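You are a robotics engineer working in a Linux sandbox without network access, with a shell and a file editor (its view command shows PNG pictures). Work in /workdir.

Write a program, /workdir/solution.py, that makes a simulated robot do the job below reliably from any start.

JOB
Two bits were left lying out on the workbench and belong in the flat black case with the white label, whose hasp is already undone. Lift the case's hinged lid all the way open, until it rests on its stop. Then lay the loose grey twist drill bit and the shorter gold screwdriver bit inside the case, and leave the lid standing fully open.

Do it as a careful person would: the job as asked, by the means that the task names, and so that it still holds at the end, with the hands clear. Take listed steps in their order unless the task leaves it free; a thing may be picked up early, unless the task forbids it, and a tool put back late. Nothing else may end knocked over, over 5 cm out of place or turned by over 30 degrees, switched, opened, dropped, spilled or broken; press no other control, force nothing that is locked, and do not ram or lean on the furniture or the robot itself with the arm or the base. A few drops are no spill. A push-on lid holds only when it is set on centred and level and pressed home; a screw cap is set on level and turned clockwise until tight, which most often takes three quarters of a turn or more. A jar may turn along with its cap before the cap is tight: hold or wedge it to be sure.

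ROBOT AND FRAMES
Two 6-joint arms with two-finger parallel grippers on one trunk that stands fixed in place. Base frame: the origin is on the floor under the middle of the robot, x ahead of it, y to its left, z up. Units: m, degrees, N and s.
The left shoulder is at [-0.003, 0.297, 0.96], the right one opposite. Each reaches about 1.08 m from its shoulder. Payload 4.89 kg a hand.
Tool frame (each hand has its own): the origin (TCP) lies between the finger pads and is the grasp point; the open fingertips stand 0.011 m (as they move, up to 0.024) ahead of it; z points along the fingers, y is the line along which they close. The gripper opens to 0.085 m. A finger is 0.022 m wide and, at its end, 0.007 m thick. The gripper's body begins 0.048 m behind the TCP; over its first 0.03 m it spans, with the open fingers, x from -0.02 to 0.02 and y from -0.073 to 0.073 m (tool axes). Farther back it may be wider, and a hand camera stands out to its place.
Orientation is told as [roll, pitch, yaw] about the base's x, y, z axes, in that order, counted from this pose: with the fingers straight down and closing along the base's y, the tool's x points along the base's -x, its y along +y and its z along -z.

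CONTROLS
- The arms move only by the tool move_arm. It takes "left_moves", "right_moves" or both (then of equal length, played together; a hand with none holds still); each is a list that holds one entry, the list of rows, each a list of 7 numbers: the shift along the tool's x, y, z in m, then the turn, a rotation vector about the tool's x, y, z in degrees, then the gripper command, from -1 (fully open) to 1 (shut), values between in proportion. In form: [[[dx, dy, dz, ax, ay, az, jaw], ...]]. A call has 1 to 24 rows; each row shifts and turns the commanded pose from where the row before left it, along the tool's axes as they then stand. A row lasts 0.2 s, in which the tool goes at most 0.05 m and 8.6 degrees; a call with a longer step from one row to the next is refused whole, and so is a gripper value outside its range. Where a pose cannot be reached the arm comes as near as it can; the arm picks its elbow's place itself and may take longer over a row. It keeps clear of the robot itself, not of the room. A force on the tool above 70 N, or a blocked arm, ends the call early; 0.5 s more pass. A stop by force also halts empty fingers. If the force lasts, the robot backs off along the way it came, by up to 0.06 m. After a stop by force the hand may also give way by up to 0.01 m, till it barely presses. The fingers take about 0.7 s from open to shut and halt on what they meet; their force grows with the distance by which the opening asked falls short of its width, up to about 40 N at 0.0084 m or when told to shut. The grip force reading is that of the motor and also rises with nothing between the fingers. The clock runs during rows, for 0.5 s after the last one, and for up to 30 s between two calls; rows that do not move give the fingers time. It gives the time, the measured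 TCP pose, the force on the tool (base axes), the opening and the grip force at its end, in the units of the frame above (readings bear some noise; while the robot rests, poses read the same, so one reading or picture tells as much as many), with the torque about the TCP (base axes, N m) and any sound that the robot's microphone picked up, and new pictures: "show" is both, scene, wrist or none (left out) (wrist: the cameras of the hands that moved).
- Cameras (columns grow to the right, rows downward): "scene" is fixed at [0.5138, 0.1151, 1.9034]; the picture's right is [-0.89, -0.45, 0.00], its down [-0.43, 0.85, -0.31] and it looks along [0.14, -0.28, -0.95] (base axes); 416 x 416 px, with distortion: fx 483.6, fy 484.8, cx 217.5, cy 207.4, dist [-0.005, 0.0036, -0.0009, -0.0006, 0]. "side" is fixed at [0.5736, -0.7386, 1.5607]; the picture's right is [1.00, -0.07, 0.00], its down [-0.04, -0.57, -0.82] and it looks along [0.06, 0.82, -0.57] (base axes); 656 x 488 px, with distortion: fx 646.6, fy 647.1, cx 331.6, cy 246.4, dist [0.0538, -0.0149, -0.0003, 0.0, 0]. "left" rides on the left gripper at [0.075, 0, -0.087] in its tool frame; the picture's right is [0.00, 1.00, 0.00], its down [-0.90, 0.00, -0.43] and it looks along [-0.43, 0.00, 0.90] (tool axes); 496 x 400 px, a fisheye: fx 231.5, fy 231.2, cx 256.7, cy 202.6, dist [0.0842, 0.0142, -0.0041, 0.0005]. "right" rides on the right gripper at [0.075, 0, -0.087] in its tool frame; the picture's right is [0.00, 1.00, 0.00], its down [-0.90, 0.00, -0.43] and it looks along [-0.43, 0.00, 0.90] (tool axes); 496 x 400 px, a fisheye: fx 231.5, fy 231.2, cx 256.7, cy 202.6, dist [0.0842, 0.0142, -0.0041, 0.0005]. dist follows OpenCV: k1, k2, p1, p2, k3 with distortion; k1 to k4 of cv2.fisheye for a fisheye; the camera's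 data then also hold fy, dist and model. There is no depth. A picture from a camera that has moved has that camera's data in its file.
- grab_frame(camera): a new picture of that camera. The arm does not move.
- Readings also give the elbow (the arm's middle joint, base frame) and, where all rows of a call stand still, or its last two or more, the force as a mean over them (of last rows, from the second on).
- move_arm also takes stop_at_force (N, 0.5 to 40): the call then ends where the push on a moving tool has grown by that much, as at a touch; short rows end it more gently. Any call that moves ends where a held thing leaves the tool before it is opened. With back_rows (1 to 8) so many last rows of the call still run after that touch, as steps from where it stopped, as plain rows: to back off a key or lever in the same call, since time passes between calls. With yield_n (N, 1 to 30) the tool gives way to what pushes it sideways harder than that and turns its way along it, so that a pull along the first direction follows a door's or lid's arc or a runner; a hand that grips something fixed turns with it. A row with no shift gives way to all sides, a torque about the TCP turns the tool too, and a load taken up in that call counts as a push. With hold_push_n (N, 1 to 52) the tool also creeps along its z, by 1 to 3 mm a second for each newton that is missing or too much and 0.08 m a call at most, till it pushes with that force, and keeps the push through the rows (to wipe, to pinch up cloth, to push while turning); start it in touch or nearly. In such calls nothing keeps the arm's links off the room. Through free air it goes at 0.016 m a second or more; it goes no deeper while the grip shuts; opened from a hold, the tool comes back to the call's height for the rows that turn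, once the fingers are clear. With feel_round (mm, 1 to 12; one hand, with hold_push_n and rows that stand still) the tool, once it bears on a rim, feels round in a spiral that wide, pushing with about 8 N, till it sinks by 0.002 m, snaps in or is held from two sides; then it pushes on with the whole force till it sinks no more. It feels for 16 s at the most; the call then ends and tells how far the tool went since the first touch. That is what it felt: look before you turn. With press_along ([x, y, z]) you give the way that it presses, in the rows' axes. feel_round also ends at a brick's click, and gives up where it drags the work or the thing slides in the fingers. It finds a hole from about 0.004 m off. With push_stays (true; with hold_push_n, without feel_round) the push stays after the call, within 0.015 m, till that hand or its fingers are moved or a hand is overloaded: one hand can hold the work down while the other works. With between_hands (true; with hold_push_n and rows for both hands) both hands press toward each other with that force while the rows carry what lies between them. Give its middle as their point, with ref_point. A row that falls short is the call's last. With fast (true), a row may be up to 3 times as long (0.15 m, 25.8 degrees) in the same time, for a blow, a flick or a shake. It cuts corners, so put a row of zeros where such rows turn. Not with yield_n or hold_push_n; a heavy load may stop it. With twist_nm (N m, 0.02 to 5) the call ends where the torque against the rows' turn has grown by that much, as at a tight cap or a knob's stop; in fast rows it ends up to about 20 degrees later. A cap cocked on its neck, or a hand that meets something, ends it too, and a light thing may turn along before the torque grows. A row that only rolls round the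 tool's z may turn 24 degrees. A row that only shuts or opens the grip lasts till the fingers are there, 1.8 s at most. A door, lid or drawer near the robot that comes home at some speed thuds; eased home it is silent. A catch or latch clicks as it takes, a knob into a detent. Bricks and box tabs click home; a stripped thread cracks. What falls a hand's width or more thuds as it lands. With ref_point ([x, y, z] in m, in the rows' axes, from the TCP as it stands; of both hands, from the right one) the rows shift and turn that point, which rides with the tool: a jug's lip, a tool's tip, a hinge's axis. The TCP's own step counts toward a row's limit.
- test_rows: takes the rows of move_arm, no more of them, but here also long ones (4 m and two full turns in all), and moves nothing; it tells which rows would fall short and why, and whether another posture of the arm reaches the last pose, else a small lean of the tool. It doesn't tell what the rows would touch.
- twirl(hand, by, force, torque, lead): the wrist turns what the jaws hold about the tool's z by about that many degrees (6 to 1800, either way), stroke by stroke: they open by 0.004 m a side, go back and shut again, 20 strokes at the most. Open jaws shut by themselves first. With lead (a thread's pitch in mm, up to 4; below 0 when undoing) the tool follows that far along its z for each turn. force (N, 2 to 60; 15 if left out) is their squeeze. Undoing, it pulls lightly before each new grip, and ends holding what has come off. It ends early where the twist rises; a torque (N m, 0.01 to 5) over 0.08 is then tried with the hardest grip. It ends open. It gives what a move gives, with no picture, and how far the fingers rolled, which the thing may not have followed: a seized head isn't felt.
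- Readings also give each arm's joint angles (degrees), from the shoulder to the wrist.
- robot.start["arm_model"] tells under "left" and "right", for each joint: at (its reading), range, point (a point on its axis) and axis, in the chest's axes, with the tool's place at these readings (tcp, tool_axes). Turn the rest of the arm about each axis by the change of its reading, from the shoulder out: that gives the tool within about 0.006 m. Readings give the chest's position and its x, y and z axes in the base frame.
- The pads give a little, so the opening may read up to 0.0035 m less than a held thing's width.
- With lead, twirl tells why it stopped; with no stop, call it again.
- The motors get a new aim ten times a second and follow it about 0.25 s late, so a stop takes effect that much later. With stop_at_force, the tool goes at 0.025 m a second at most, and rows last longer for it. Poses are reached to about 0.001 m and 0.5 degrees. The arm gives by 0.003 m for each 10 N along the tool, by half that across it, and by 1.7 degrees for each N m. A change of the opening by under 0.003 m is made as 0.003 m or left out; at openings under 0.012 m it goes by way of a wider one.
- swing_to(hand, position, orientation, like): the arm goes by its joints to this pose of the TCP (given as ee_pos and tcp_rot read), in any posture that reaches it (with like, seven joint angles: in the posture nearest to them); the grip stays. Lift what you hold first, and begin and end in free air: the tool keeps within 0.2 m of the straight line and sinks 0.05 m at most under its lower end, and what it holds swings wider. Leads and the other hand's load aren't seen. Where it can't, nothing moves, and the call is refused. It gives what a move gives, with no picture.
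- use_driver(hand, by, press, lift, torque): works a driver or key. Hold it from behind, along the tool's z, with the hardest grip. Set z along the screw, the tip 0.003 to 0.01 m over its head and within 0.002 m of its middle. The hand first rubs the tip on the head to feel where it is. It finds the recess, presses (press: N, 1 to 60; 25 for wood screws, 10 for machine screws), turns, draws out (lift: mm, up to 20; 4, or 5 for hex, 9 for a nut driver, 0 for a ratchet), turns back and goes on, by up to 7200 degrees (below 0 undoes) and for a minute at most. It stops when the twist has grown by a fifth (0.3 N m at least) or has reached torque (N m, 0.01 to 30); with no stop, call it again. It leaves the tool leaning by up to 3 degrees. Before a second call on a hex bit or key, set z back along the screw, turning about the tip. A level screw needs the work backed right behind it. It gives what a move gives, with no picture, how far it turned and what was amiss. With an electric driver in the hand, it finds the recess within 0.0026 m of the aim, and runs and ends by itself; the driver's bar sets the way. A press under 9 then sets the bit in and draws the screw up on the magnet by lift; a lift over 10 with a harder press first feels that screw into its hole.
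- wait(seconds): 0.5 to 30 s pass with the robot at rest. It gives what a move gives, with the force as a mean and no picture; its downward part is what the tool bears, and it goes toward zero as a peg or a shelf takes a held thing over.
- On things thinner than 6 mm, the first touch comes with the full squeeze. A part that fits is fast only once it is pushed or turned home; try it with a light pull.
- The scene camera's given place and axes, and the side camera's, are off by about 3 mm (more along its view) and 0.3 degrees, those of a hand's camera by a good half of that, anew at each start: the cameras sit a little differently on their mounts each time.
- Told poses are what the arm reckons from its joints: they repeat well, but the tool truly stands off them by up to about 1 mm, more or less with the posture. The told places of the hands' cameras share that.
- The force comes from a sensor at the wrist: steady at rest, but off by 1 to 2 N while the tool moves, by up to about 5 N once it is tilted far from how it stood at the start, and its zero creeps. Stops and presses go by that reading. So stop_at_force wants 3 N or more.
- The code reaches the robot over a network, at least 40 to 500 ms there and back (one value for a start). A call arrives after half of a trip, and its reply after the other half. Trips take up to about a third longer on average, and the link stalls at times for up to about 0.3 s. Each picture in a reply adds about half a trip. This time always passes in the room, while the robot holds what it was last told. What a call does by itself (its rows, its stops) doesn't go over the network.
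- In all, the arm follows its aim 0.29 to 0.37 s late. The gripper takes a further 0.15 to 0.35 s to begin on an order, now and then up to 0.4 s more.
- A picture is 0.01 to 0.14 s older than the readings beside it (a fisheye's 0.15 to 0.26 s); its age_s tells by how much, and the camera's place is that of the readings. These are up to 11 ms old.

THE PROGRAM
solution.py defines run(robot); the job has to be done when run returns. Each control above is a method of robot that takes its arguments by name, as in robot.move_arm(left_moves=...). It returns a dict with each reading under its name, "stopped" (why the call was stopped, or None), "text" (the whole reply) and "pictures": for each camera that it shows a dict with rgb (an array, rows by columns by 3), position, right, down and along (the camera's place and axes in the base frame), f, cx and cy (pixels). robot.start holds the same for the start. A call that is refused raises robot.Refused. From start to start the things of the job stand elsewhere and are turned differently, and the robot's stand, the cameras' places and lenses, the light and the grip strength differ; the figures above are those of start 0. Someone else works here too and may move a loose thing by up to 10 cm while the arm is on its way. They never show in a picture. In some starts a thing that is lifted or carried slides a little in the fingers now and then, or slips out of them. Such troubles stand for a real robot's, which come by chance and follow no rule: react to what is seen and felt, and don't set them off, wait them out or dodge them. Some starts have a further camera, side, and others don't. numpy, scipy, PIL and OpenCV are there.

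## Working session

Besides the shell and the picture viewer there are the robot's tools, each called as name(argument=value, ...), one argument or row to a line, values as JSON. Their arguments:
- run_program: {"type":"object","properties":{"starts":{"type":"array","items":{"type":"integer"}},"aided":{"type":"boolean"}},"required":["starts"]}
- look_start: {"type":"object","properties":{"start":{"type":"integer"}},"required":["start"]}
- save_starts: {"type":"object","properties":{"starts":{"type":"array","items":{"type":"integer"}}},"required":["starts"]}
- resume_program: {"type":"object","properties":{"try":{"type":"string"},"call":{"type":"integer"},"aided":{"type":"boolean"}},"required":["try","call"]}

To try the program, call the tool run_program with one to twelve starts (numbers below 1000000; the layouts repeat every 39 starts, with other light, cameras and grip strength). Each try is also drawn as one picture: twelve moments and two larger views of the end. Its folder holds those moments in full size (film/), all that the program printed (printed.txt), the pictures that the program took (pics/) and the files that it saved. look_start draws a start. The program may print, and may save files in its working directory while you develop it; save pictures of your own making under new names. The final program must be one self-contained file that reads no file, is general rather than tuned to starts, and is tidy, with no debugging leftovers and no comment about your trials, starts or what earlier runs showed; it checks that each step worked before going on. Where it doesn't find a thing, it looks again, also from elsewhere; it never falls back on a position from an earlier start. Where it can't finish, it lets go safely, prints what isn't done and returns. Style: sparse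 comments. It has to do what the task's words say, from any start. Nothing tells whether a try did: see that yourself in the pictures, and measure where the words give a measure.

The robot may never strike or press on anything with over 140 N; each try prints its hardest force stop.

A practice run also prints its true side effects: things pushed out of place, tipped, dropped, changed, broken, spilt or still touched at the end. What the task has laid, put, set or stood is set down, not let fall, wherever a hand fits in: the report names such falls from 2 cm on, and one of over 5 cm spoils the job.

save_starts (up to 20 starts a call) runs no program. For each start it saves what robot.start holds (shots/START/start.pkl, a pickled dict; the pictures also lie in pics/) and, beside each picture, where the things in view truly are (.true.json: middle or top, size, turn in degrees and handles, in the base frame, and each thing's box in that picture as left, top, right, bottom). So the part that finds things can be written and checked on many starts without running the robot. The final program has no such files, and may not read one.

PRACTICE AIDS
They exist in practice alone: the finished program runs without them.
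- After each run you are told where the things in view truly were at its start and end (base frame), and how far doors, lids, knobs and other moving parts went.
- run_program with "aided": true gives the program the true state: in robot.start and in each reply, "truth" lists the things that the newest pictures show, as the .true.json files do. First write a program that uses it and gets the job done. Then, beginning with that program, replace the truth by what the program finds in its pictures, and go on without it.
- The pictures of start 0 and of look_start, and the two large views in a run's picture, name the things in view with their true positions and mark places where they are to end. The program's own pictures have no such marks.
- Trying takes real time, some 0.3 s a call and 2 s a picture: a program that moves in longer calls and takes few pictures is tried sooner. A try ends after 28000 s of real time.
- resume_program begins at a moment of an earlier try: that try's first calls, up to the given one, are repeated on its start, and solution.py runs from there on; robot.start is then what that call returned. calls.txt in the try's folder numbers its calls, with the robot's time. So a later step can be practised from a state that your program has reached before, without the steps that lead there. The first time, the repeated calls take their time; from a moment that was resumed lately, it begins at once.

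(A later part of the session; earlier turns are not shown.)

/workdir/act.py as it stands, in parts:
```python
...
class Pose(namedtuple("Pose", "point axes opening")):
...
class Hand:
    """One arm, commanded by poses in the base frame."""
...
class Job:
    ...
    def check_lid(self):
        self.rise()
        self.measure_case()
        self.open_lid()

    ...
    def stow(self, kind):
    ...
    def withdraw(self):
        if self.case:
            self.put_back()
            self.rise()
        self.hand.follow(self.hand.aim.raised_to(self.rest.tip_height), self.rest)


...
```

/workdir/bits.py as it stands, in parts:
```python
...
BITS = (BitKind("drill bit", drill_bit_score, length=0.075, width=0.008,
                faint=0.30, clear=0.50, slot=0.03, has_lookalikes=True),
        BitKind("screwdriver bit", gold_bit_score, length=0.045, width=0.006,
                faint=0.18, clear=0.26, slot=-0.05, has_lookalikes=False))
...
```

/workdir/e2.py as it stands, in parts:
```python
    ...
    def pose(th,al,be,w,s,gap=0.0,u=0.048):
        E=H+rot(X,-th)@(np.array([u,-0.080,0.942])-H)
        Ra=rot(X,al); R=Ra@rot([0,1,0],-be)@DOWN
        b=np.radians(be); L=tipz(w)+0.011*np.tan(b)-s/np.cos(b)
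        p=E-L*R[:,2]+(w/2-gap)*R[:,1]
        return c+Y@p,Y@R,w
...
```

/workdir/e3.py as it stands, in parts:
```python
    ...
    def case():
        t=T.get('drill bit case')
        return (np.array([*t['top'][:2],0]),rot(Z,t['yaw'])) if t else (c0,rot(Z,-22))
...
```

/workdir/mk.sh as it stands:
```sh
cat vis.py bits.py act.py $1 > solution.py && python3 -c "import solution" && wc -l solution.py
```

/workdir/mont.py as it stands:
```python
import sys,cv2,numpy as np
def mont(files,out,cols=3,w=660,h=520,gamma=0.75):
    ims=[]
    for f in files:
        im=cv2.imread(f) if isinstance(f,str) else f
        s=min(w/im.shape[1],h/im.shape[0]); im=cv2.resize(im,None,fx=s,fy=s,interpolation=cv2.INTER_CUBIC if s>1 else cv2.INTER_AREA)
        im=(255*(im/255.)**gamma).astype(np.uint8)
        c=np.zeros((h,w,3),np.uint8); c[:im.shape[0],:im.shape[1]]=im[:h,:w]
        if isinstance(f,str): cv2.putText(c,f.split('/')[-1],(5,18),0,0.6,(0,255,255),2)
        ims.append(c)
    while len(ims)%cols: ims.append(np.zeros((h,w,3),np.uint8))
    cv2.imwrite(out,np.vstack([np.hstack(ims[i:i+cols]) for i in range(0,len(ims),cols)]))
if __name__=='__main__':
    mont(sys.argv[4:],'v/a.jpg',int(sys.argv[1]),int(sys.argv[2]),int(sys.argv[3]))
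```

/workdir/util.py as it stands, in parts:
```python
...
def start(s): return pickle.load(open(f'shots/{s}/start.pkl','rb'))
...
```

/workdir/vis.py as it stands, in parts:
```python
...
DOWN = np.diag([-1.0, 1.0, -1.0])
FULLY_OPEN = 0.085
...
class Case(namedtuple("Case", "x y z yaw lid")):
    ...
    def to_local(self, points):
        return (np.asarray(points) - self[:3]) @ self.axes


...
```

run_program(
  starts=[14,23,15],
)

```text
start 14: the program ran to its end; ended at 174 s after 89 calls; force stops 0; side effects: none; picture: runs/014_start14/film.png
truly, at the start (base frame, m): drill bit case lid middle [0.755, 0.004, 0.945], turned to 0.2 degrees (shut 0.0, open 110.0); drill bit middle [0.572, -0.085, 0.904], turned -165.0 degrees; drill bit case top [0.755, 0.005, 0.905], turned -22.0 degrees; driver bit middle [0.586, 0.095, 0.902], turned -166.0 degrees; long treated stud middle [0.604, 0.325, 1.101], turned -1.0 degrees; insulating tape roll middle [0.625, -0.155, 0.909], turned 0.0 degrees; exterior wood glue bottle middle [0.722, -0.305, 1.01], turned -50.0 degrees; drill bit case hasp middle [0.723, -0.074, 0.946], turned to 80.0 degrees (shut 0.0, open 80.0); maple offcut middle [0.705, -0.21, 0.906], turned -30.0 degrees
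truly, at the end (base frame, m): drill bit case lid middle [0.791, 0.091, 0.999], turned to 110.0 degrees (shut 0.0, open 110.0); drill bit middle [0.781, -0.008, 0.909], turned 158.0 degrees; drill bit case top [0.755, 0.005, 0.905], turned -22.0 degrees; driver bit middle [0.704, 0.023, 0.908], turned 157.0 degrees; long treated stud middle [0.604, 0.325, 1.101], turned -1.0 degrees; insulating tape roll middle [0.625, -0.155, 0.909], turned 0.0 degrees; exterior wood glue bottle middle [0.722, -0.305, 1.01], turned -50.0 degrees; maple offcut middle [0.705, -0.21, 0.906], turned -30.0 degrees
truly, parts that move: drill bit case lid turns from 0 (shut) to 110 (open) degrees: 0.2 at the start, -0 to 110 on the way, 110 at the end; drill bit case hasp turns from 0 (shut) to 80 (open) degrees: 80 at the start, 80 to 80 on the way, 80 at the end; steel hinge leaf turns from 0 (shut) to 175 (open) degrees: 0 at the start, 0 to 0 on the way, 0 at the end
g1 L61 L110 (0.60,0.569,-0.087,195) g1 EMPTY L108 (0.78,0.651,-0.085,193) g1 g0 L111 in (0.56,0.586,0.093,194) g-0 g0 L111 in L109 Done: the lid stands open and both bits lie in the case.

start 23: the program ran to its end; ended at 172 s after 90 calls; force stops 0; side effects: none; picture: runs/014_start23/film.png
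truly, at the start (base frame, m): drill bit case lid middle [0.805, 0.054, 0.945], turned to 0.2 degrees (shut 0.0, open 110.0); drill bit middle [0.6, -0.031, 0.904], turned 55.0 degrees; drill bit case top [0.805, 0.055, 0.905], turned -22.0 degrees; driver bit middle [0.655, 0.174, 0.902], turned -102.0 degrees; long treated stud middle [0.654, 0.375, 1.101], turned -1.0 degrees; insulating tape roll middle [0.675, -0.105, 0.909], turned 0.0 degrees; spray gun cup middle [0.773, 0.302, 0.952], turned -30.0 degrees; exterior wood glue bottle middle [0.772, -0.255, 1.01], turned -50.0 degrees; pine offcut middle [0.76, 0.205, 0.916], turned -20.0 degrees; maple offcut middle [0.755, -0.16, 0.906], turned -30.0 degrees; drill bit case hasp middle [0.773, -0.024, 0.946], turned to 80.0 degrees (shut 0.0, open 80.0)
truly, at the end (base frame, m): drill bit case lid middle [0.841, 0.141, 0.999], turned to 110.0 degrees (shut 0.0, open 110.0); drill bit middle [0.834, 0.042, 0.909], turned -23.0 degrees; drill bit case top [0.805, 0.056, 0.905], turned -22.0 degrees; driver bit middle [0.751, 0.08, 0.908], turned 156.0 degrees; insulating tape roll middle [0.675, -0.105, 0.909], turned 0.0 degrees; long treated stud middle [0.654, 0.375, 1.101], turned -1.0 degrees; exterior wood glue bottle middle [0.772, -0.255, 1.01], turned -50.0 degrees; maple offcut middle [0.755, -0.16, 0.906], turned -30.0 degrees
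truly, parts that move: drill bit case lid turns from 0 (shut) to 110 (open) degrees: 0.2 at the start, -0 to 110 on the way, 110 at the end; drill bit case hasp turns from 0 (shut) to 80 (open) degrees: 80 at the start, 80 to 80 on the way, 80 at the end; steel hinge leaf turns from 0 (shut) to 175 (open) degrees: 0 at the start, 0 to 0 on the way, 0 at the end
g-5 L64 L110 (0.76,0.599,-0.034,56) g1 g0 L110 in (0.56,0.656,0.179,78) g0 EMPTY L110 (0.50,0.714,0.243,78) x g-0 /lean24,oh0.000 g1 L110 in L110 Done: the lid stands open and both bits lie in the case.

start 15: the program ran to its end; ended at 147 s after 73 calls; force stops 0; side effects: none; picture: runs/014_start15/film.png
truly, at the start (base frame, m): drill bit case lid middle [0.805, 0.004, 0.945], turned to 0.2 degrees (shut 0.0, open 110.0); drill bit middle [0.606, -0.058, 0.904], turned 114.0 degrees; drill bit case top [0.805, 0.005, 0.905], turned -22.0 degrees; driver bit middle [0.66, 0.061, 0.903], turned 90.0 degrees; long treated stud middle [0.654, 0.325, 1.101], turned -1.0 degrees; insulating tape roll middle [0.675, -0.155, 0.909], turned 0.0 degrees; exterior wood glue bottle middle [0.772, -0.305, 1.01], turned -50.0 degrees; drill bit case hasp middle [0.773, -0.074, 0.946], turned to 80.0 degrees (shut 0.0, open 80.0); maple offcut middle [0.755, -0.21, 0.906], turned -30.0 degrees; spray gun cup middle [0.773, 0.252, 0.952], turned -30.0 degrees; pine offcut middle [0.76, 0.155, 0.916], turned -20.0 degrees
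truly, at the end (base frame, m): drill bit case lid middle [0.842, 0.092, 0.999], turned to 110.0 degrees (shut 0.0, open 110.0); drill bit middle [0.831, -0.004, 0.909], turned 157.0 degrees; drill bit case top [0.805, 0.007, 0.905], turned -23.0 degrees; driver bit middle [0.765, 0.024, 0.908], turned -21.0 degrees; insulating tape roll middle [0.675, -0.155, 0.909], turned 0.0 degrees; long treated stud middle [0.654, 0.325, 1.101], turned -1.0 degrees; exterior wood glue bottle middle [0.772, -0.305, 1.01], turned -50.0 degrees; maple offcut middle [0.755, -0.21, 0.906], turned -30.0 degrees
truly, parts that move: drill bit case lid turns from 0 (shut) to 110 (open) degrees: 0.2 at the start, -0 to 110 on the way, 110 at the end; drill bit case hasp turns from 0 (shut) to 80 (open) degrees: 80 at the start, 80 to 80 on the way, 80 at the end; steel hinge leaf turns from 0 (shut) to 175 (open) degrees: 0 at the start, 0 to 0 on the way, 0 at the end
g-1 L62 L109 (0.65,0.608,-0.060,115) g1 g3 L109 in (0.37,0.661,0.055,90) g1 g3 L110 in L111 Done: the lid stands open and both bits lie in the case.
```

```bash
cd /workdir && cat runs/013_start14/printed.txt | head -c 1500; echo; sed -n 25,50p runs/013_start14/calls.txt | tr '\n' ';'
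```

```text
gap1 case(0.752,0.004,0.899,-22,0) lid62 lid108 (0.58,0.569,-0.087,195) h0.72 gap1 pick=False/0.0281 lid108 (0.69,0.626,-0.113,192) h0.68 STOP[stopped in row 14 (right hand): the force on the tool change [-0.  0.  8.] op0.0281] gap20 pick=False/0.0281 lid110 (0.66,0.625,-0.113,191) STOP[stopped in row 14 (right hand): the force on the tool change [-0.  0.  8.] op0.0284] gap20 pick=False/0.0284 lid111 (0.63,0.625,-0.113,192) STOP[stopped in row 14 (right hand): the force on the tool change [-1.  0.  8.] op0.0205] gap20 pick=False/0.0205 lid109 (0.65,0.625,-0.113,192) STOP[stopped in row 14 (right hand): the force on the tool change [1. 0. 8.] op0.0202] gap20 pick=False/0.0202 lid110 (0.69,0.625,-0.113,192) STOP[stopped in row 14 (right hand): the force on the tool change [-0.  0.  8.] op0.0202] gap20 pick=False/0.0202 lid110 (0.62,0.625,-0.112,193) STOP[stopped in row 14 (right hand): the force on the tool change [0. 0. 8.] op0.0205] gap20 pick=False/0.0205/lean12,0 lid110 (0.64,0.626,-0.113,192) x STOP[stopped in row 14 (right hand): the force on the tool change [ 0. -0.  8.] op0.0205] gap20 pick=False/0.0205 lid109 (0.57,0.587,0.094,194) h0.57 gap0 pick=True/0.0065 gap0 in=True lid111 Not done: lay the drill bit in the case

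25 47.0 s move_arm;26 47.1 s grab_frame;27 48.5 s test_rows;28 50.7 s move_arm;29 56.7 s move_arm;30 56.9 s grab_frame;31 60.5 s move_arm;32 63.7 s move_arm;33 64.7 s move_arm;34 66.2 s move_arm;35 67.8 s move_arm;36 69.9 s move_arm;37 72.1 s move_arm;38 72.3 s grab_frame;39 75.0 s move_arm;40 75.2 s grab_frame;41 76.6 s move_arm;42 76.7 s grab_frame;43 78.3 s test_rows;44 79.7 s move_arm;45 85.8 s move_arm;46 85.9 s grab_frame;47 89.5 s move_arm;48 90.5 s move_arm;49 92.6 s move_arm;50 94.7 s move_arm;
```

```bash
cd /workdir && cat > dev_resume.py <<'EOF'

def run(robot):
    job = Job(robot)
    job.case = job.first_place = Case(0.752, 0.004, 0.899, -22, 110)
    job.rest = Pose(np.array([0.42, -0.216, 1.28]), DOWN, FULLY_OPEN)
    job.check_lid()
    for kind in BITS:
        print(job.stow(kind))
    job.check_lid()
    job.withdraw()
EOF
sh mk.sh "dev.py dev_resume.py"
```

```text
746 solution.py
```

resume_program(
  try="013_start14",
  call=37,
)

```text
start 14: the program ran to its end; ended at 191 s after 62 calls; force stops 0; side effects: none; picture: runs/015_start14/film.png
truly, at the start (base frame, m): drill bit case lid middle [0.755, 0.004, 0.945], turned to 0.2 degrees (shut 0.0, open 110.0); drill bit middle [0.572, -0.085, 0.904], turned -165.0 degrees; drill bit case top [0.755, 0.005, 0.905], turned -22.0 degrees; driver bit middle [0.586, 0.095, 0.902], turned -166.0 degrees; long treated stud middle [0.604, 0.325, 1.101], turned -1.0 degrees; insulating tape roll middle [0.625, -0.155, 0.909], turned 0.0 degrees; exterior wood glue bottle middle [0.722, -0.305, 1.01], turned -50.0 degrees; drill bit case hasp middle [0.723, -0.074, 0.946], turned to 80.0 degrees (shut 0.0, open 80.0); maple offcut middle [0.705, -0.21, 0.906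], turned -30.0 degrees
truly, at the end (base frame, m): drill bit case lid middle [0.791, 0.092, 0.999], turned to 110.0 degrees (shut 0.0, open 110.0); drill bit middle [0.779, -0.007, 0.909], turned 157.0 degrees; drill bit case top [0.755, 0.006, 0.905], turned -22.0 degrees; driver bit middle [0.704, 0.025, 0.908], turned 157.0 degrees; long treated stud middle [0.604, 0.325, 1.101], turned -1.0 degrees; insulating tape roll middle [0.625, -0.155, 0.909], turned 0.0 degrees; exterior wood glue bottle middle [0.722, -0.305, 1.01], turned -50.0 degrees
truly, parts that move: drill bit case lid turns from 0 (shut) to 110 (open) degrees: 0.2 at the start, -0 to 110 on the way, 110 at the end; drill bit case hasp turns from 0 (shut) to 80 (open) degrees: 80 at the start, 80 to 80 on the way, 80 at the end; steel hinge leaf turns from 0 (shut) to 175 (open) degrees: 0 at the start, 0 to 0 on the way, 0 at the end
L108 (0.67,0.626,-0.113,193) STOP[stopped in row 14 (right hand): the forc [0. 0. 8.] op0.0281] g20 g1 /lean0,oh0.029 g0 L111 in True
(0.57,0.587,0.093,14) g0 g0 L111 in True
L111
```

```bash
cd /workdir && cat > dev_fault.py <<'EOF'

_rng = None
_left = {}
_follow = Hand.follow
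def _faulty(self, *way, **k):
    if self.side == 'right' and self.aim.opening == 0 and way[-1].opening == 0 and self.pose.opening > 0.004 and not k.get('touch'):
        name = 'drill' if self.pose.opening > 0.0072 else 'gold'
        lift = k.get('step') == 0.012
        if _left.get(name, 0) and (not lift or _rng.random() < 0.25):
            _left[name] -= 1
            steps = list(self.steps(way, 0.01)); f = _rng.uniform(0.15, 1)
            part = steps[:max(int(f * len(steps)), 1)]
            _follow(self, *part[2::3], part[-1], step=0.04)
            print(f'DROP {name} {"lift" if lift else "carry"} at', _job.case.to_local(self.pose.point).round(3), end=' ')
            _follow(self, self.aim._replace(opening=0.016)); _follow(self, self.aim._replace(opening=0))
            return False
    return _follow(self, *way, **k)
Hand.follow = _faulty
_init = Job.__init__
def _i(self, robot):
    global _job, _rng
    _job = self; _init(self, robot)
    _rng = np.random.default_rng(int(abs(robot.start['right_ee_pos'][0] * 1e4 + robot.start['pictures']['scene']['f'] * 10)))
    _left.update(drill=1, gold=1)
    if _rng.random() < 0.5:
        print('NOCAMS', end=' ')
        robot.start['pictures'].pop('scene'); robot.start['pictures'].pop('side', None)
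Job.__init__ = _i
EOF
sh mk.sh "dev.py dev_fault.py"
```

```text
764 solution.py
```

run_program(
  starts=[0,1,2,3,7,8],
)

```text
start 0: the program ran to its end; ended at 265 s after 129 calls; force stops 0; side effects: none; picture: runs/016_start0/film.png
truly, at the start (base frame, m): drill bit case lid middle [0.805, -0.046, 0.945], turned to 0.2 degrees (shut 0.0, open 110.0); drill bit middle [0.66, -0.13, 0.904], turned 90.0 degrees; drill bit case top [0.805, -0.045, 0.905], turned -22.0 degrees; driver bit middle [0.647, 0.021, 0.903], turned -115.0 degrees; long treated stud middle [0.654, 0.275, 1.101], turned -1.0 degrees; insulating tape roll middle [0.675, -0.205, 0.909], turned 0.0 degrees
truly, at the end (base frame, m): drill bit case lid middle [0.842, 0.042, 0.999], turned to 110.0 degrees (shut 0.0, open 110.0); drill bit middle [0.83, -0.057, 0.909], turned -22.0 degrees; drill bit case top [0.805, -0.043, 0.905], turned -23.0 degrees; driver bit middle [0.753, -0.024, 0.908], turned 157.0 degrees; long treated stud middle [0.654, 0.275, 1.101], turned -1.0 degrees; insulating tape roll middle [0.675, -0.205, 0.909], turned 0.0 degrees
truly, parts that move: drill bit case lid turns from 0 (shut) to 110 (open) degrees: 0.2 at the start, -0 to 110 on the way, 110 at the end; drill bit case hasp turns from 0 (shut) to 80 (open) degrees: 80 at the start, 80 to 80 on the way, 80 at the end; steel hinge leaf turns from 0 (shut) to 175 (open) degrees: 0 at the start, 0 to 0 on the way, 0 at the end
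g-3 L62 L110 (0.82,0.659,-0.135,90) g1 DROP drill carry at [-0.065 -0.102  0.076] LAYFAIL L110 (0.63,0.698,-0.107,22) g1 /lean12,oh0.000 g-0 L110 in (0.51,0.647,0.022,246) g-0 STOP[stopped in row 5 (right hand): the held  [ 0. -0. -0.] op0.0] EMPTY L111 (0.53,0.646,0.022,62) g-0 DROP gold carry at [-0.14  -0.002  0.076] LAYFAIL L110 (0.51,0.672,0.010,8) g1 g1 L111 in L109 Done: the lid stands open and both bits lie in the case.

start 1: the program ran to its end; ended at 257 s after 120 calls; force stops 0; side effects: none; picture: runs/016_start1/film.png
truly, at the start (base frame, m): drill bit case lid middle [0.805, 0.004, 0.945], turned to 0.2 degrees (shut 0.0, open 110.0); drill bit middle [0.604, -0.107, 0.904], turned 72.0 degrees; drill bit case top [0.805, 0.005, 0.905], turned -22.0 degrees; driver bit middle [0.617, 0.107, 0.902], turned -125.0 degrees; long treated stud middle [0.654, 0.325, 1.101], turned -1.0 degrees; insulating tape roll middle [0.675, -0.155, 0.909], turned 0.0 degrees; spray gun cup middle [0.773, 0.252, 0.952], turned -30.0 degrees; pine offcut middle [0.76, 0.155, 0.916], turned -20.0 degrees; exterior wood glue bottle middle [0.772, -0.305, 1.01], turned -50.0 degrees
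truly, at the end (base frame, m): drill bit case lid middle [0.841, 0.092, 0.999], turned to 110.0 degrees (shut 0.0, open 110.0); drill bit middle [0.833, -0.007, 0.909], turned -22.0 degrees; drill bit case top [0.805, 0.006, 0.905], turned -22.0 degrees; driver bit middle [0.743, 0.024, 0.908], turned -180.0 degrees; long treated stud middle [0.654, 0.325, 1.101], turned -1.0 degrees; insulating tape roll middle [0.675, -0.155, 0.909], turned 0.0 degrees; exterior wood glue bottle middle [0.772, -0.305, 1.01], turned -50.0 degrees
truly, parts that move: drill bit case lid turns from 0 (shut) to 110 (open) degrees: 0.2 at the start, -0 to 110 on the way, 110 at the end; drill bit case hasp turns from 0 (shut) to 80 (open) degrees: 80 at the start, 80 to 80 on the way, 80 at the end; steel hinge leaf turns from 0 (shut) to 175 (open) degrees: 0 at the start, 0 to 0 on the way, 0 at the end
NOCAMS g1 L61 L109 (0.70,0.605,-0.111,72) g1 DROP drill carry at [-0.081 -0.118  0.076] LAYFAIL L110 (0.67,0.688,-0.072,39) g1 g0 L110 in (0.57,0.621,0.107,56) g-0 EMPTY L110 (0.40,0.685,0.052,0) g1 /lean12,oh0.000 DROP gold carry at [-0.094 -0.003  0.078] LAYFAIL L110 STOP[None [  0. -24.  -5.] op0.0848] None in L110 Done: the lid stands open and both bits lie in the case.

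start 2: the program ran to its end; ended at 372 s after 200 calls; force stops 0; side effects: drill bit was let fall 4 cm into its place; picture: runs/016_start2/film.png
truly, at the start (base frame, m): drill bit case lid middle [0.855, -0.046, 0.945], turned to 0.2 degrees (shut 0.0, open 110.0); drill bit middle [0.678, -0.128, 0.904], turned 132.0 degrees; drill bit case top [0.855, -0.045, 0.905], turned -22.0 degrees; driver bit middle [0.676, 0.064, 0.902], turned -74.0 degrees; exterior wood glue bottle middle [0.822, -0.355, 1.01], turned -50.0 degrees; insulating tape roll middle [0.725, -0.205, 0.909], turned 0.0 degrees; long treated stud middle [0.704, 0.275, 1.101], turned -1.0 degrees; maple offcut middle [0.805, -0.26, 0.906], turned -30.0 degrees
truly, at the end (base frame, m): drill bit case lid middle [0.892, 0.042, 0.999], turned to 110.0 degrees (shut 0.0, open 110.0); drill bit middle [0.828, -0.08, 0.909], turned 152.0 degrees; drill bit case top [0.855, -0.044, 0.905], turned -23.0 degrees; driver bit middle [0.805, -0.021, 0.908], turned 157.0 degrees; exterior wood glue bottle middle [0.822, -0.355, 1.01], turned -50.0 degrees; insulating tape roll middle [0.725, -0.205, 0.909], turned 0.0 degrees; maple offcut middle [0.805, -0.26, 0.906], turned -30.0 degrees; long treated stud middle [0.704, 0.275, 1.101], turned -1.0 degrees
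truly, parts that move: drill bit case lid turns from 0 (shut) to 110 (open) degrees: 0.2 at the start, -0 to 110 on the way, 110 at the end; drill bit case hasp turns from 0 (shut) to 80 (open) degrees: 80 at the start, 80 to 80 on the way, 80 at the end; steel hinge leaf turns from 0 (shut) to 175 (open) degrees: 0 at the start, 0 to 0 on the way, 0 at the end
NOCAMS g-1 L62 L109 (0.75,0.681,-0.129,132) g1 STOP[stopped in row 8 (right hand): the held  [-4. -1. -0.] op0.0] DROP drill carry at [ 0.019 -0.014  0.077] LAYFAIL L111 STOP[None [  4. -68. -11.] op0.0852] (0.46,0.796,0.168,5) NOTIN2 STOP[stopped in row 4 (right hand): the force [-11.  -6.  23.] op0.0283] L111 STOP[None [  5. -68. -11.] op0.0852] (0.40,0.796,0.169,4) NOTIN2 STOP[stopped in row 4 (right hand): the force [-11.  -6.  24.] op0.0281] L109 STOP[None [  4. -68. -12.] op0.0847] (0.37,0.802,0.169,7) NOTIN2 STOP[stopped in row 4 (right hand): the force [-12.  -7.  24.] op0.0281] L109 STOP[None [  4. -68. -11.] op0.0852] (0.38,0.676,0.065,285) NOTIN2 g-0 DROP gold carry at [-0.177  0.027  0.076] LAYFAIL L111 STOP[None [  4. -67. -12.] op0.0852] (0.37,0.805,0.170,7) NOTIN2 STOP[stopped in row 4 (right hand): the force [-11.  -7.  21.] op0.0281] L109 (0.51,0.704,0.053,88) g-0 g-0 L111 in L111 Not done: lay the drill bit in the case

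start 3: the program ran to its end; ended at 641 s after 379 calls; force stops 0; side effects: drill bit was dropped, not set down; drill bit was let fall 5 cm into its place; picture: runs/016_start3/film.png
truly, at the start (base frame, m): drill bit case lid middle [0.855, -0.046, 0.945], turned to 0.2 degrees (shut 0.0, open 110.0); drill bit middle [0.658, -0.136, 0.904], turned 118.0 degrees; drill bit case top [0.855, -0.045, 0.905], turned -22.0 degrees; driver bit middle [0.696, 0.019, 0.903], turned -91.0 degrees; long treated stud middle [0.704, 0.275, 1.101], turned -1.0 degrees; insulating tape roll middle [0.725, -0.205, 0.909], turned 0.0 degrees; exterior wood glue bottle middle [0.822, -0.355, 1.01], turned -50.0 degrees; drill bit case hasp middle [0.823, -0.124, 0.946], turned to 80.0 degrees (shut 0.0, open 80.0); maple offcut middle [0.805, -0.26, 0.906], turned -30.0 degrees; spray gun cup middle [0.823, 0.202, 0.952], turned -30.0 degrees
truly, at the end (base frame, m): drill bit case lid middle [0.891, 0.042, 0.999], turned to 110.0 degrees (shut 0.0, open 110.0); drill bit middle [0.764, -0.09, 0.904], turned 169.0 degrees; drill bit case top [0.855, -0.044, 0.905], turned -22.0 degrees; driver bit middle [0.804, -0.026, 0.908], turned 157.0 degrees; insulating tape roll middle [0.725, -0.205, 0.909], turned 0.0 degrees; exterior wood glue bottle middle [0.822, -0.355, 1.01], turned -50.0 degrees; maple offcut middle [0.805, -0.26, 0.906], turned -30.0 degrees; long treated stud middle [0.704, 0.275, 1.101], turned -1.0 degrees
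truly, parts that move: drill bit case lid turns from 0 (shut) to 110 (open) degrees: 0.2 at the start, -0 to 110 on the way, 110 at the end; drill bit case hasp turns from 0 (shut) to 80 (open) degrees: 80 at the start, 80 to 80 on the way, 80 at the end; steel hinge leaf turns from 0 (shut) to 175 (open) degrees: 0 at the start, 0 to 0 on the way, 0 at the end
g-4 L63 L110 (0.74,0.659,-0.140,119) g1 DROP drill carry at [-0.064 -0.089  0.076] LAYFAIL L110 (0.64,0.764,-0.090,168) STOP[stopped in row 8 (right hand): the force [-0. -0. 27.] op0.0279] g39 STOP[stopped in row 8 (right hand): the force [ 1.  1. 27.] op0.018] g39 STOP[stopped in row 8 (right hand): the force [ 0. -0. 26.] op0.018] g38 STOP[stopped in row 7 (right hand): the force [ 0.  0. 27.] op0.0141] g39 STOP[stopped in row 7 (right hand): the force [ 0.  0. 27.] op0.0141] g39 STOP[stopped in row 10 (right hand): the forc [-1. -1. 21.] op0.0141] g33 L112 (0.65,0.764,-0.091,167) STOP[stopped in row 7 (right hand): the force [ 0. -0. 27.] op0.0276] g39 STOP[stopped in row 8 (right hand): the force [ 0.  0. 27.] op0.0177] g39 STOP[stopped in row 9 (right hand): the force [-0. -1. 22.] op0.0177] g34 STOP[stopped in row 7 (right hand): the force [ 0.  1. 27.] op0.0135] g39 STOP[stopped in row 8 (right hand): the force [-0.  0. 27.] op0.0135] g39 g8 EMPTY/lean12,oh-0.029 L110 (0.70,0.764,-0.091,168) STOP[stopped in row 7 (right hand): the force [-0. -1. 27.] op0.0279] g39 STOP[stopped in row 7 (right hand): the force [ 1.  0. 27.] op0.018] g39 STOP[stopped in row 9 (right hand): the force [-1.  0. 22.] op0.018] g34 STOP[stopped in row 8 (right hand): the force [ 0. -0. 24.] op0.0135] g36 STOP[stopped in row 8 (right hand): the force [ 0.  1. 27.] op0.0141] g39 g9 EMPTY/lean12,oh-0.029 L111 (0.62,0.765,-0.091,167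) STOP[stopped in row 8 (right hand): the force [ 1.  0. 27.] op0.0279] g39 STOP[stopped in row 7 (right hand): the force [-1. -0. 27.] op0.018] g39 STOP[stopped in row 7 (right hand): the force [ 0.  0. 27.] op0.018] g39 STOP[stopped in row 7 (right hand): the force [ 0. -1. 27.] op0.0141] g39 STOP[stopped in row 8 (right hand): the force [-0.  1. 27.] op0.0141] g39 STOP[stopped in row 8 (right hand): the force [-0. -0. 21.] op0.0141] g33 L110 (0.66,0.764,-0.091,167) STOP[stopped in row 7 (right hand): the force [ 1. -0. 27.] op0.0279] g39 x x STOP[stopped in row 7 (right hand): the force [-0. -0. 27.] op0.018] g39 STOP[stopped in row 10 (right hand): the forc [-0.  0. 18.] op0.018] g30 STOP[stopped in row 7 (right hand): the force [ 0. -0. 27.] op0.0141] g39 x STOP[stopped in row 8 (right hand): the force [-0. -0. 27.] op0.0141] g39 g7 EMPTY/lean24,oh-0.029 L110 (0.52,0.696,0.022,90) g0 DROP gold carry at [-0.113 -0.001  0.076] LAYFAIL L112 (0.59,0.746,0.011,14) g1 /lean12,oh0.000 g2 L110 in L111 Not done: lay the drill bit in the case

start 7: the program ran to its end; ended at 782 s after 435 calls; force stops 0; side effects: glue photo tipped; glue photo was pushed out of place; grey tape was pushed out of place; driver bit was let fall 2 cm into its place; picture: runs/016_start7/film.png
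truly, at the start (base frame, m): drill bit case lid middle [0.805, 0.054, 0.945], turned to 0.2 degrees (shut 0.0, open 110.0); drill bit middle [0.66, -0.03, 0.904], turned 90.0 degrees; drill bit case top [0.805, 0.055, 0.905], turned -22.0 degrees; driver bit middle [0.626, 0.152, 0.902], turned 17.0 degrees; long treated stud middle [0.654, 0.375, 1.101], turned -1.0 degrees; spray gun cup middle [0.773, 0.302, 0.952], turned -30.0 degrees; pine offcut middle [0.76, 0.205, 0.916], turned -20.0 degrees
truly, at the end (base frame, m): drill bit case lid middle [0.828, 0.151, 1.002], turned to 110.0 degrees (shut 0.0, open 110.0); drill bit middle [0.748, 0.023, 0.913], turned -22.0 degrees; drill bit case top [0.788, 0.066, 0.908], turned -23.0 degrees; driver bit middle [0.71, 0.144, 0.902], turned 67.0 degrees; long treated stud middle [0.654, 0.375, 1.101], turned -1.0 degrees
truly, parts that move: drill bit case lid turns from 0 (shut) to 110 (open) degrees: 0.2 at the start, -0 to 110 on the way, 110 at the end; drill bit case hasp turns from 0 (shut) to 80 (open) degrees: 80 at the start, 80 to 80 on the way, 80 at the end; steel hinge leaf turns from 0 (shut) to 175 (open) degrees: 0 at the start, 0 to 0 on the way, 0 at the end; spray adhesive can nozzle slides from 0 (shut) to 4 (open) mm: -0 at the start, -0 to -0 on the way, -0 at the end
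.283,345) NOTIN2 x x x x x x x x x x x x x x x x x x x STOP[stopped in row 4 (right hand): the force [-9. -8. 23.] op0.0285] L109 (0.62,0.624,0.152,197) g-0 DROP gold carry at [-0.108  0.004  0.077] LAYFAIL L109 (0.53,0.720,0.138,230) STOP[stopped in row 8 (right hand): the force [-1. -1. 27.] op0.0281] g39 STOP[stopped in row 3 (right hand): the force [ 1.  1. 40.] op0.0181] g52 STOP[stopped in row 8 (right hand): the force [-1. -0. 27.] op0.0181] g39 STOP[stopped in row 8 (right hand): the force [-0.  0. 26.] op0.0141] g38 STOP[stopped in row 3 (right hand): the force [ 1.  1. 41.] op0.0141] g52 STOP[stopped in row 8 (right hand): the force [-1. -1. 26.] op0.0141] g38 L110 (0.54,0.720,0.138,231) STOP[stopped in row 8 (right hand): the force [-1.  0. 27.] op0.0285] g39 STOP[stopped in row 4 (right hand): the force [ 1.  1. 41.] op0.0185] g52 STOP[stopped in row 7 (right hand): the force [-1. -1. 27.] op0.0185] g39 STOP[stopped in row 8 (right hand): the force [-0. -1. 27.] op0.0144] g39 STOP[stopped in row 4 (right hand): the force [ 2.  1. 40.] op0.0144] g52 STOP[stopped in row 7 (right hand): the force [-1. -1. 27.] op0.0144] g38 L109 (0.53,0.721,0.138,231) STOP[stopped in row 8 (right hand): the force [ 0.  0. 27.] op0.0281] g39 STOP[stopped in row 8 (right hand): the force [-0. -0. 27.] op0.0181] g38 STOP[stopped in row 8 (right hand): the force [-0. -0. 26.] op0.0181] g38 STOP[stopped in row 8 (right hand): the force [ 0. -0. 26.] op0.0137] g38 STOP[stopped in row 8 (right hand): the force [-0.  0. 26.] op0.0141] g38 STOP[stopped in row 8 (right hand): the force [ 0.  0. 26.] op0.0141] g38 L109 (0.53,0.720,0.138,232) g5 STOP[stopped in row 6 (right hand): the force [ 0.  1. 25.] op0.0048] g37 STOP[stopped in row 5 (right hand): the force [ 0.  0. 28.] op0.0052] g40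 STOP[stopped in row 5 (right hand): the force [-0. -0. 28.] op0.0048] g39 STOP[stopped in row 6 (right hand): the force [-0. -0. 27.] op0.0048] g39 g7 LAYFAIL TRACK(0.796,0.064,0.900,-23,112) L112(0.796,0.064,0.900,-23,112) (0.45,0.714,0.139,67) g5 STOP[stopped in row 7 (right hand): the force [-0. -0. 24.] op0.0048] g35 STOP[stopped in row 5 (right hand): the force [ 0. -0. 29.] op0.0052] g40 STOP[stopped in row 6 (right hand): the force [-0. -0. 26.] op0.0052] g38 STOP[stopped in row 7 (right hand): the force [-1.  1. 23.] op0.0052] g34 g13 LAYFAIL L111(0.792,0.067,0.900,-24,111) L112(0.792,0.066,0.900,-24,112) Not done: lay the drill bit in the case; lay the screwdriver bit in the case

start 8: the program ran to its end; ended at 227 s after 125 calls; force stops 0; side effects: drill bit was let fall 4 cm into its place; picture: runs/016_start8/film.png
truly, at the start (base frame, m): drill bit case lid middle [0.855, -0.046, 0.945], turned to 0.2 degrees (shut 0.0, open 110.0); drill bit middle [0.652, -0.139, 0.904], turned -28.0 degrees; drill bit case top [0.855, -0.045, 0.905], turned -22.0 degrees; driver bit middle [0.674, 0.108, 0.902], turned -11.0 degrees; long treated stud middle [0.704, 0.275, 1.101], turned -1.0 degrees
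truly, at the end (base frame, m): drill bit case lid middle [0.891, 0.041, 0.999], turned to 110.0 degrees (shut 0.0, open 110.0); drill bit middle [0.879, -0.037, 0.909], turned -20.0 degrees; drill bit case top [0.855, -0.045, 0.905], turned -22.0 degrees; driver bit middle [0.812, -0.028, 0.908], turned -23.0 degrees; long treated stud middle [0.704, 0.275, 1.101], turned -1.0 degrees
truly, parts that move: drill bit case lid turns from 0 (shut) to 110 (open) degrees: 0.2 at the start, -0 to 110 on the way, 110 at the end; drill bit case hasp turns from 0 (shut) to 80 (open) degrees: 80 at the start, 80 to 80 on the way, 80 at the end; steel hinge leaf turns from 0 (shut) to 175 (open) degrees: 0 at the start, 0 to 0 on the way, 0 at the end
NOCAMS g-0 L62 L109 (0.71,0.655,-0.139,330) g1 DROP drill carry at [ 0.023 -0.012  0.077] LAYFAIL L109 STOP[None [  4. -68. -11.] op0.0852] (0.39,0.863,-0.362,306) in (0.42,0.671,0.109,350) g-0 DROP gold lift at [-0.229  0.072  0.067] EMPTY L109 (0.43,0.672,0.109,172) g-0 EMPTY L109 (0.35,0.680,0.053,160) g-0 g-0 L109 in L109 Done: the lid stands open and both bits lie in the case.
```

```bash
cd /workdir
head -c 900 runs/016_start7/printed.txt; echo; ls runs/016_start2/pics/*right.png | tr '\n' ' ' | sed 's#runs/016_start2/pics/##g'; echo
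python3 - <<'EOF'
import glob,json
for r in ('016_start2','016_start7'):
    print(r,[ (f[-14:-11], [round(x,2) for x in json.load(open(f))['position']]) for f in sorted(glob.glob(f'runs/{r}/pics/*right.json'))[1:18]])
EOF
```

```text
NOCAMS g-2 L62 L109 (0.81,0.662,-0.033,91) g1 DROP drill carry at [-0.024 -0.06   0.077] LAYFAIL L109 STOP[None [  6. -77. -12.] op0.0847] (0.49,0.824,-0.279,306) NOTIN2 STOP[stopped in row 1 (right hand): the force [-67.  -3. 117.] op0.0285] L109 STOP[None [  6. -76. -11.] op0.0851] (0.42,0.742,0.269,3) NOTIN2 STOP[stopped in row 4 (right hand): the force [-9. -7. 22.] op0.0285] L110 STOP[None [  6. -83. -12.] op0.0851] (0.39,0.751,0.271,7) NOTIN2 STOP[stopped in row 4 (right hand): the force [-11.  -7.  24.] op0.0285] L109 STOP[None [  5. -76. -11.] op0.0851] (0.39,0.739,0.283,342) NOTIN2 STOP[stopped in row 4 (right hand): the force [-10.  -7.  21.] op0.0285] L109 STOP[None [  5. -78. -12.] op0.0851] (0.41,0.744,0.283,345) NOTIN2 x x x x x x x x x x x x x x x x x x x STOP[stopped in row 4 (right hand): the force [-9. -8. 23.] op0.0285] L109 (0.62,0.624,0.152,197) g-0 DROP gold carry a
000_right.png 003_right.png 006_right.png 020_right.png 028_right.png 032_right.png 034_right.png 053_right.png 057_right.png 059_right.png 062_right.png 064_right.png 067_right.png 069_right.png 072_right.png 074_right.png 083_right.png 087_right.png 089_right.png 091_right.png 094_right.png 096_right.png 098_right.png 101_right.png 103_right.png 112_right.png 115_right.png 118_right.png 120_right.png 122_right.png 125_right.png 127_right.png 129_right.png 131_right.png 140_right.png 143_right.png 145_right.png 147_right.png 150_right.png 152_right.png 154_right.png 156_right.png 159_right.png 176_right.png 180_right.png 182_right.png 184_right.png 186_right.png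 188_right.png 191_right.png 193_right.png 195_right.png 204_right.png 207_right.png 209_right.png 229_right.png 231_right.png 234_right.png 
016_start2 [('003', [0.39, -0.15, 1.32]), ('006', [0.74, -0.06, 1.17]), ('020', [0.66, -0.01, 1.2]), ('028', [0.66, -0.01, 1.2]), ('032', [0.65, 0.02, 1.18]), ('034', [0.65, -0.1, 1.18]), ('053', [0.66, -0.01, 1.2]), ('057', [0.65, 0.02, 1.18]), ('059', [0.65, -0.1, 1.18]), ('062', [0.62, 0.06, 1.18]), ('064', [0.57, -0.05, 1.18]), ('067', [0.72, -0.15, 1.24]), ('069', [0.71, -0.08, 1.25]), ('072', [0.81, -0.08, 1.09]), ('074', [0.75, -0.07, 1.14]), ('083', [0.66, -0.01, 1.2]), ('087', [0.65, 0.02, 1.18])]
016_start7 [('003', [0.39, -0.15, 1.32]), ('006', [0.68, 0.04, 1.18]), ('021', [0.61, 0.09, 1.2]), ('029', [0.61, 0.08, 1.2]), ('033', [0.6, 0.12, 1.18]), ('035', [0.6, -0.0, 1.18]), ('054', [0.61, 0.09, 1.2]), ('058', [0.6, 0.12, 1.18]), ('060', [0.6, -0.0, 1.18]), ('063', [0.57, 0.16, 1.18]), ('065', [0.52, 0.05, 1.18]), ('068', [0.67, -0.05, 1.24]), ('070', [0.66, 0.01, 1.25]), ('073', [0.76, 0.02, 1.09]), ('075', [0.7, 0.03, 1.14]), ('083', [0.61, 0.09, 1.2]), ('087', [0.6, 0.12, 1.18])]
```

View /workdir/runs/016_start7/film.png

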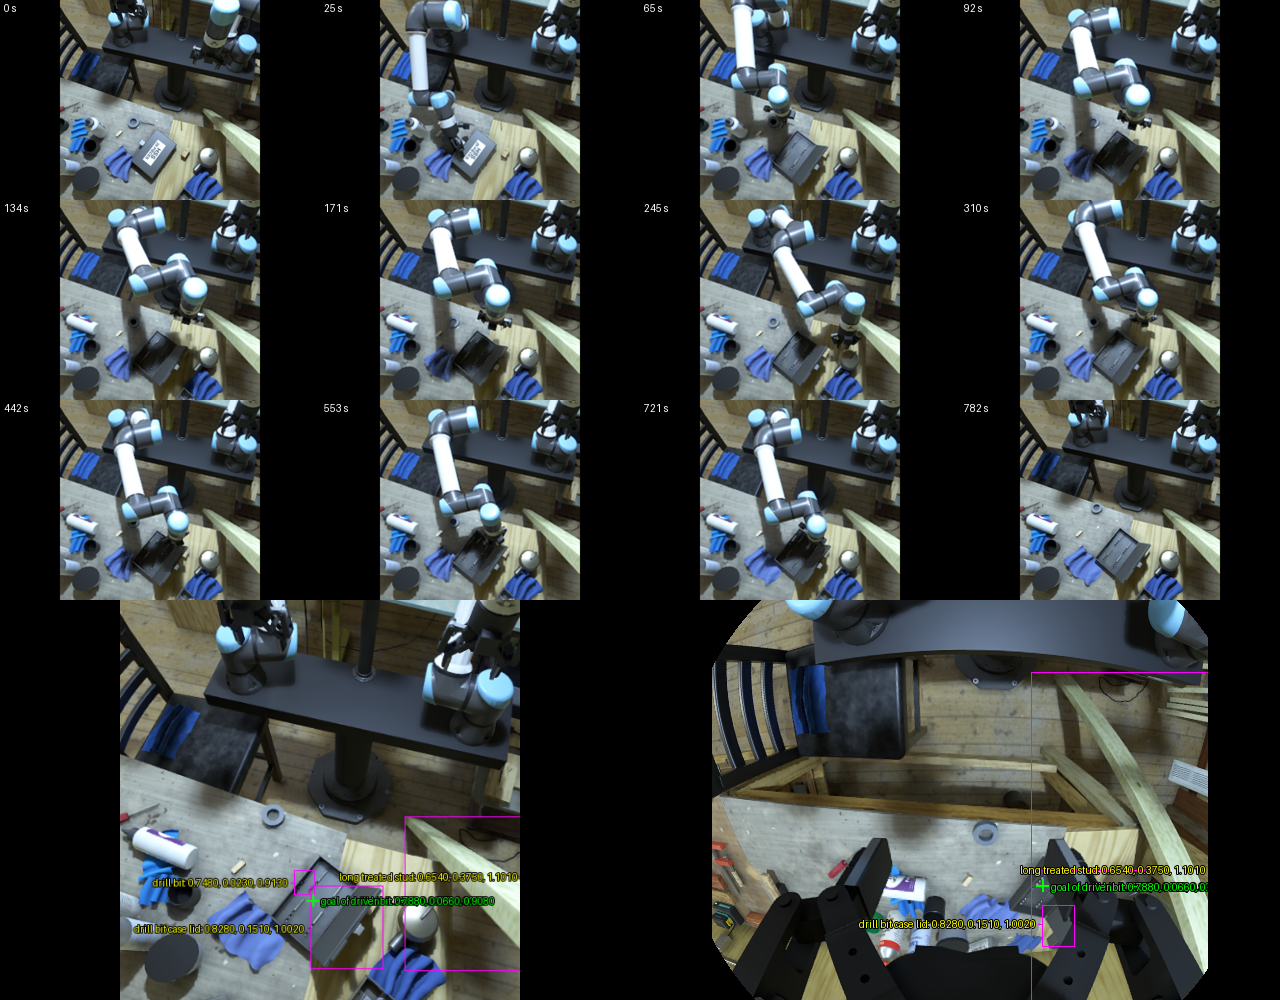

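```bash
cd /workdir && python3 mont.py 3 496 400 runs/016_start2/pics/072_right.png runs/016_start2/pics/074_right.png runs/016_start2/pics/053_right.png runs/016_start7/pics/073_right.png runs/016_start7/pics/075_right.png runs/016_start7/pics/054_right.png
```

```text
(no output)
```

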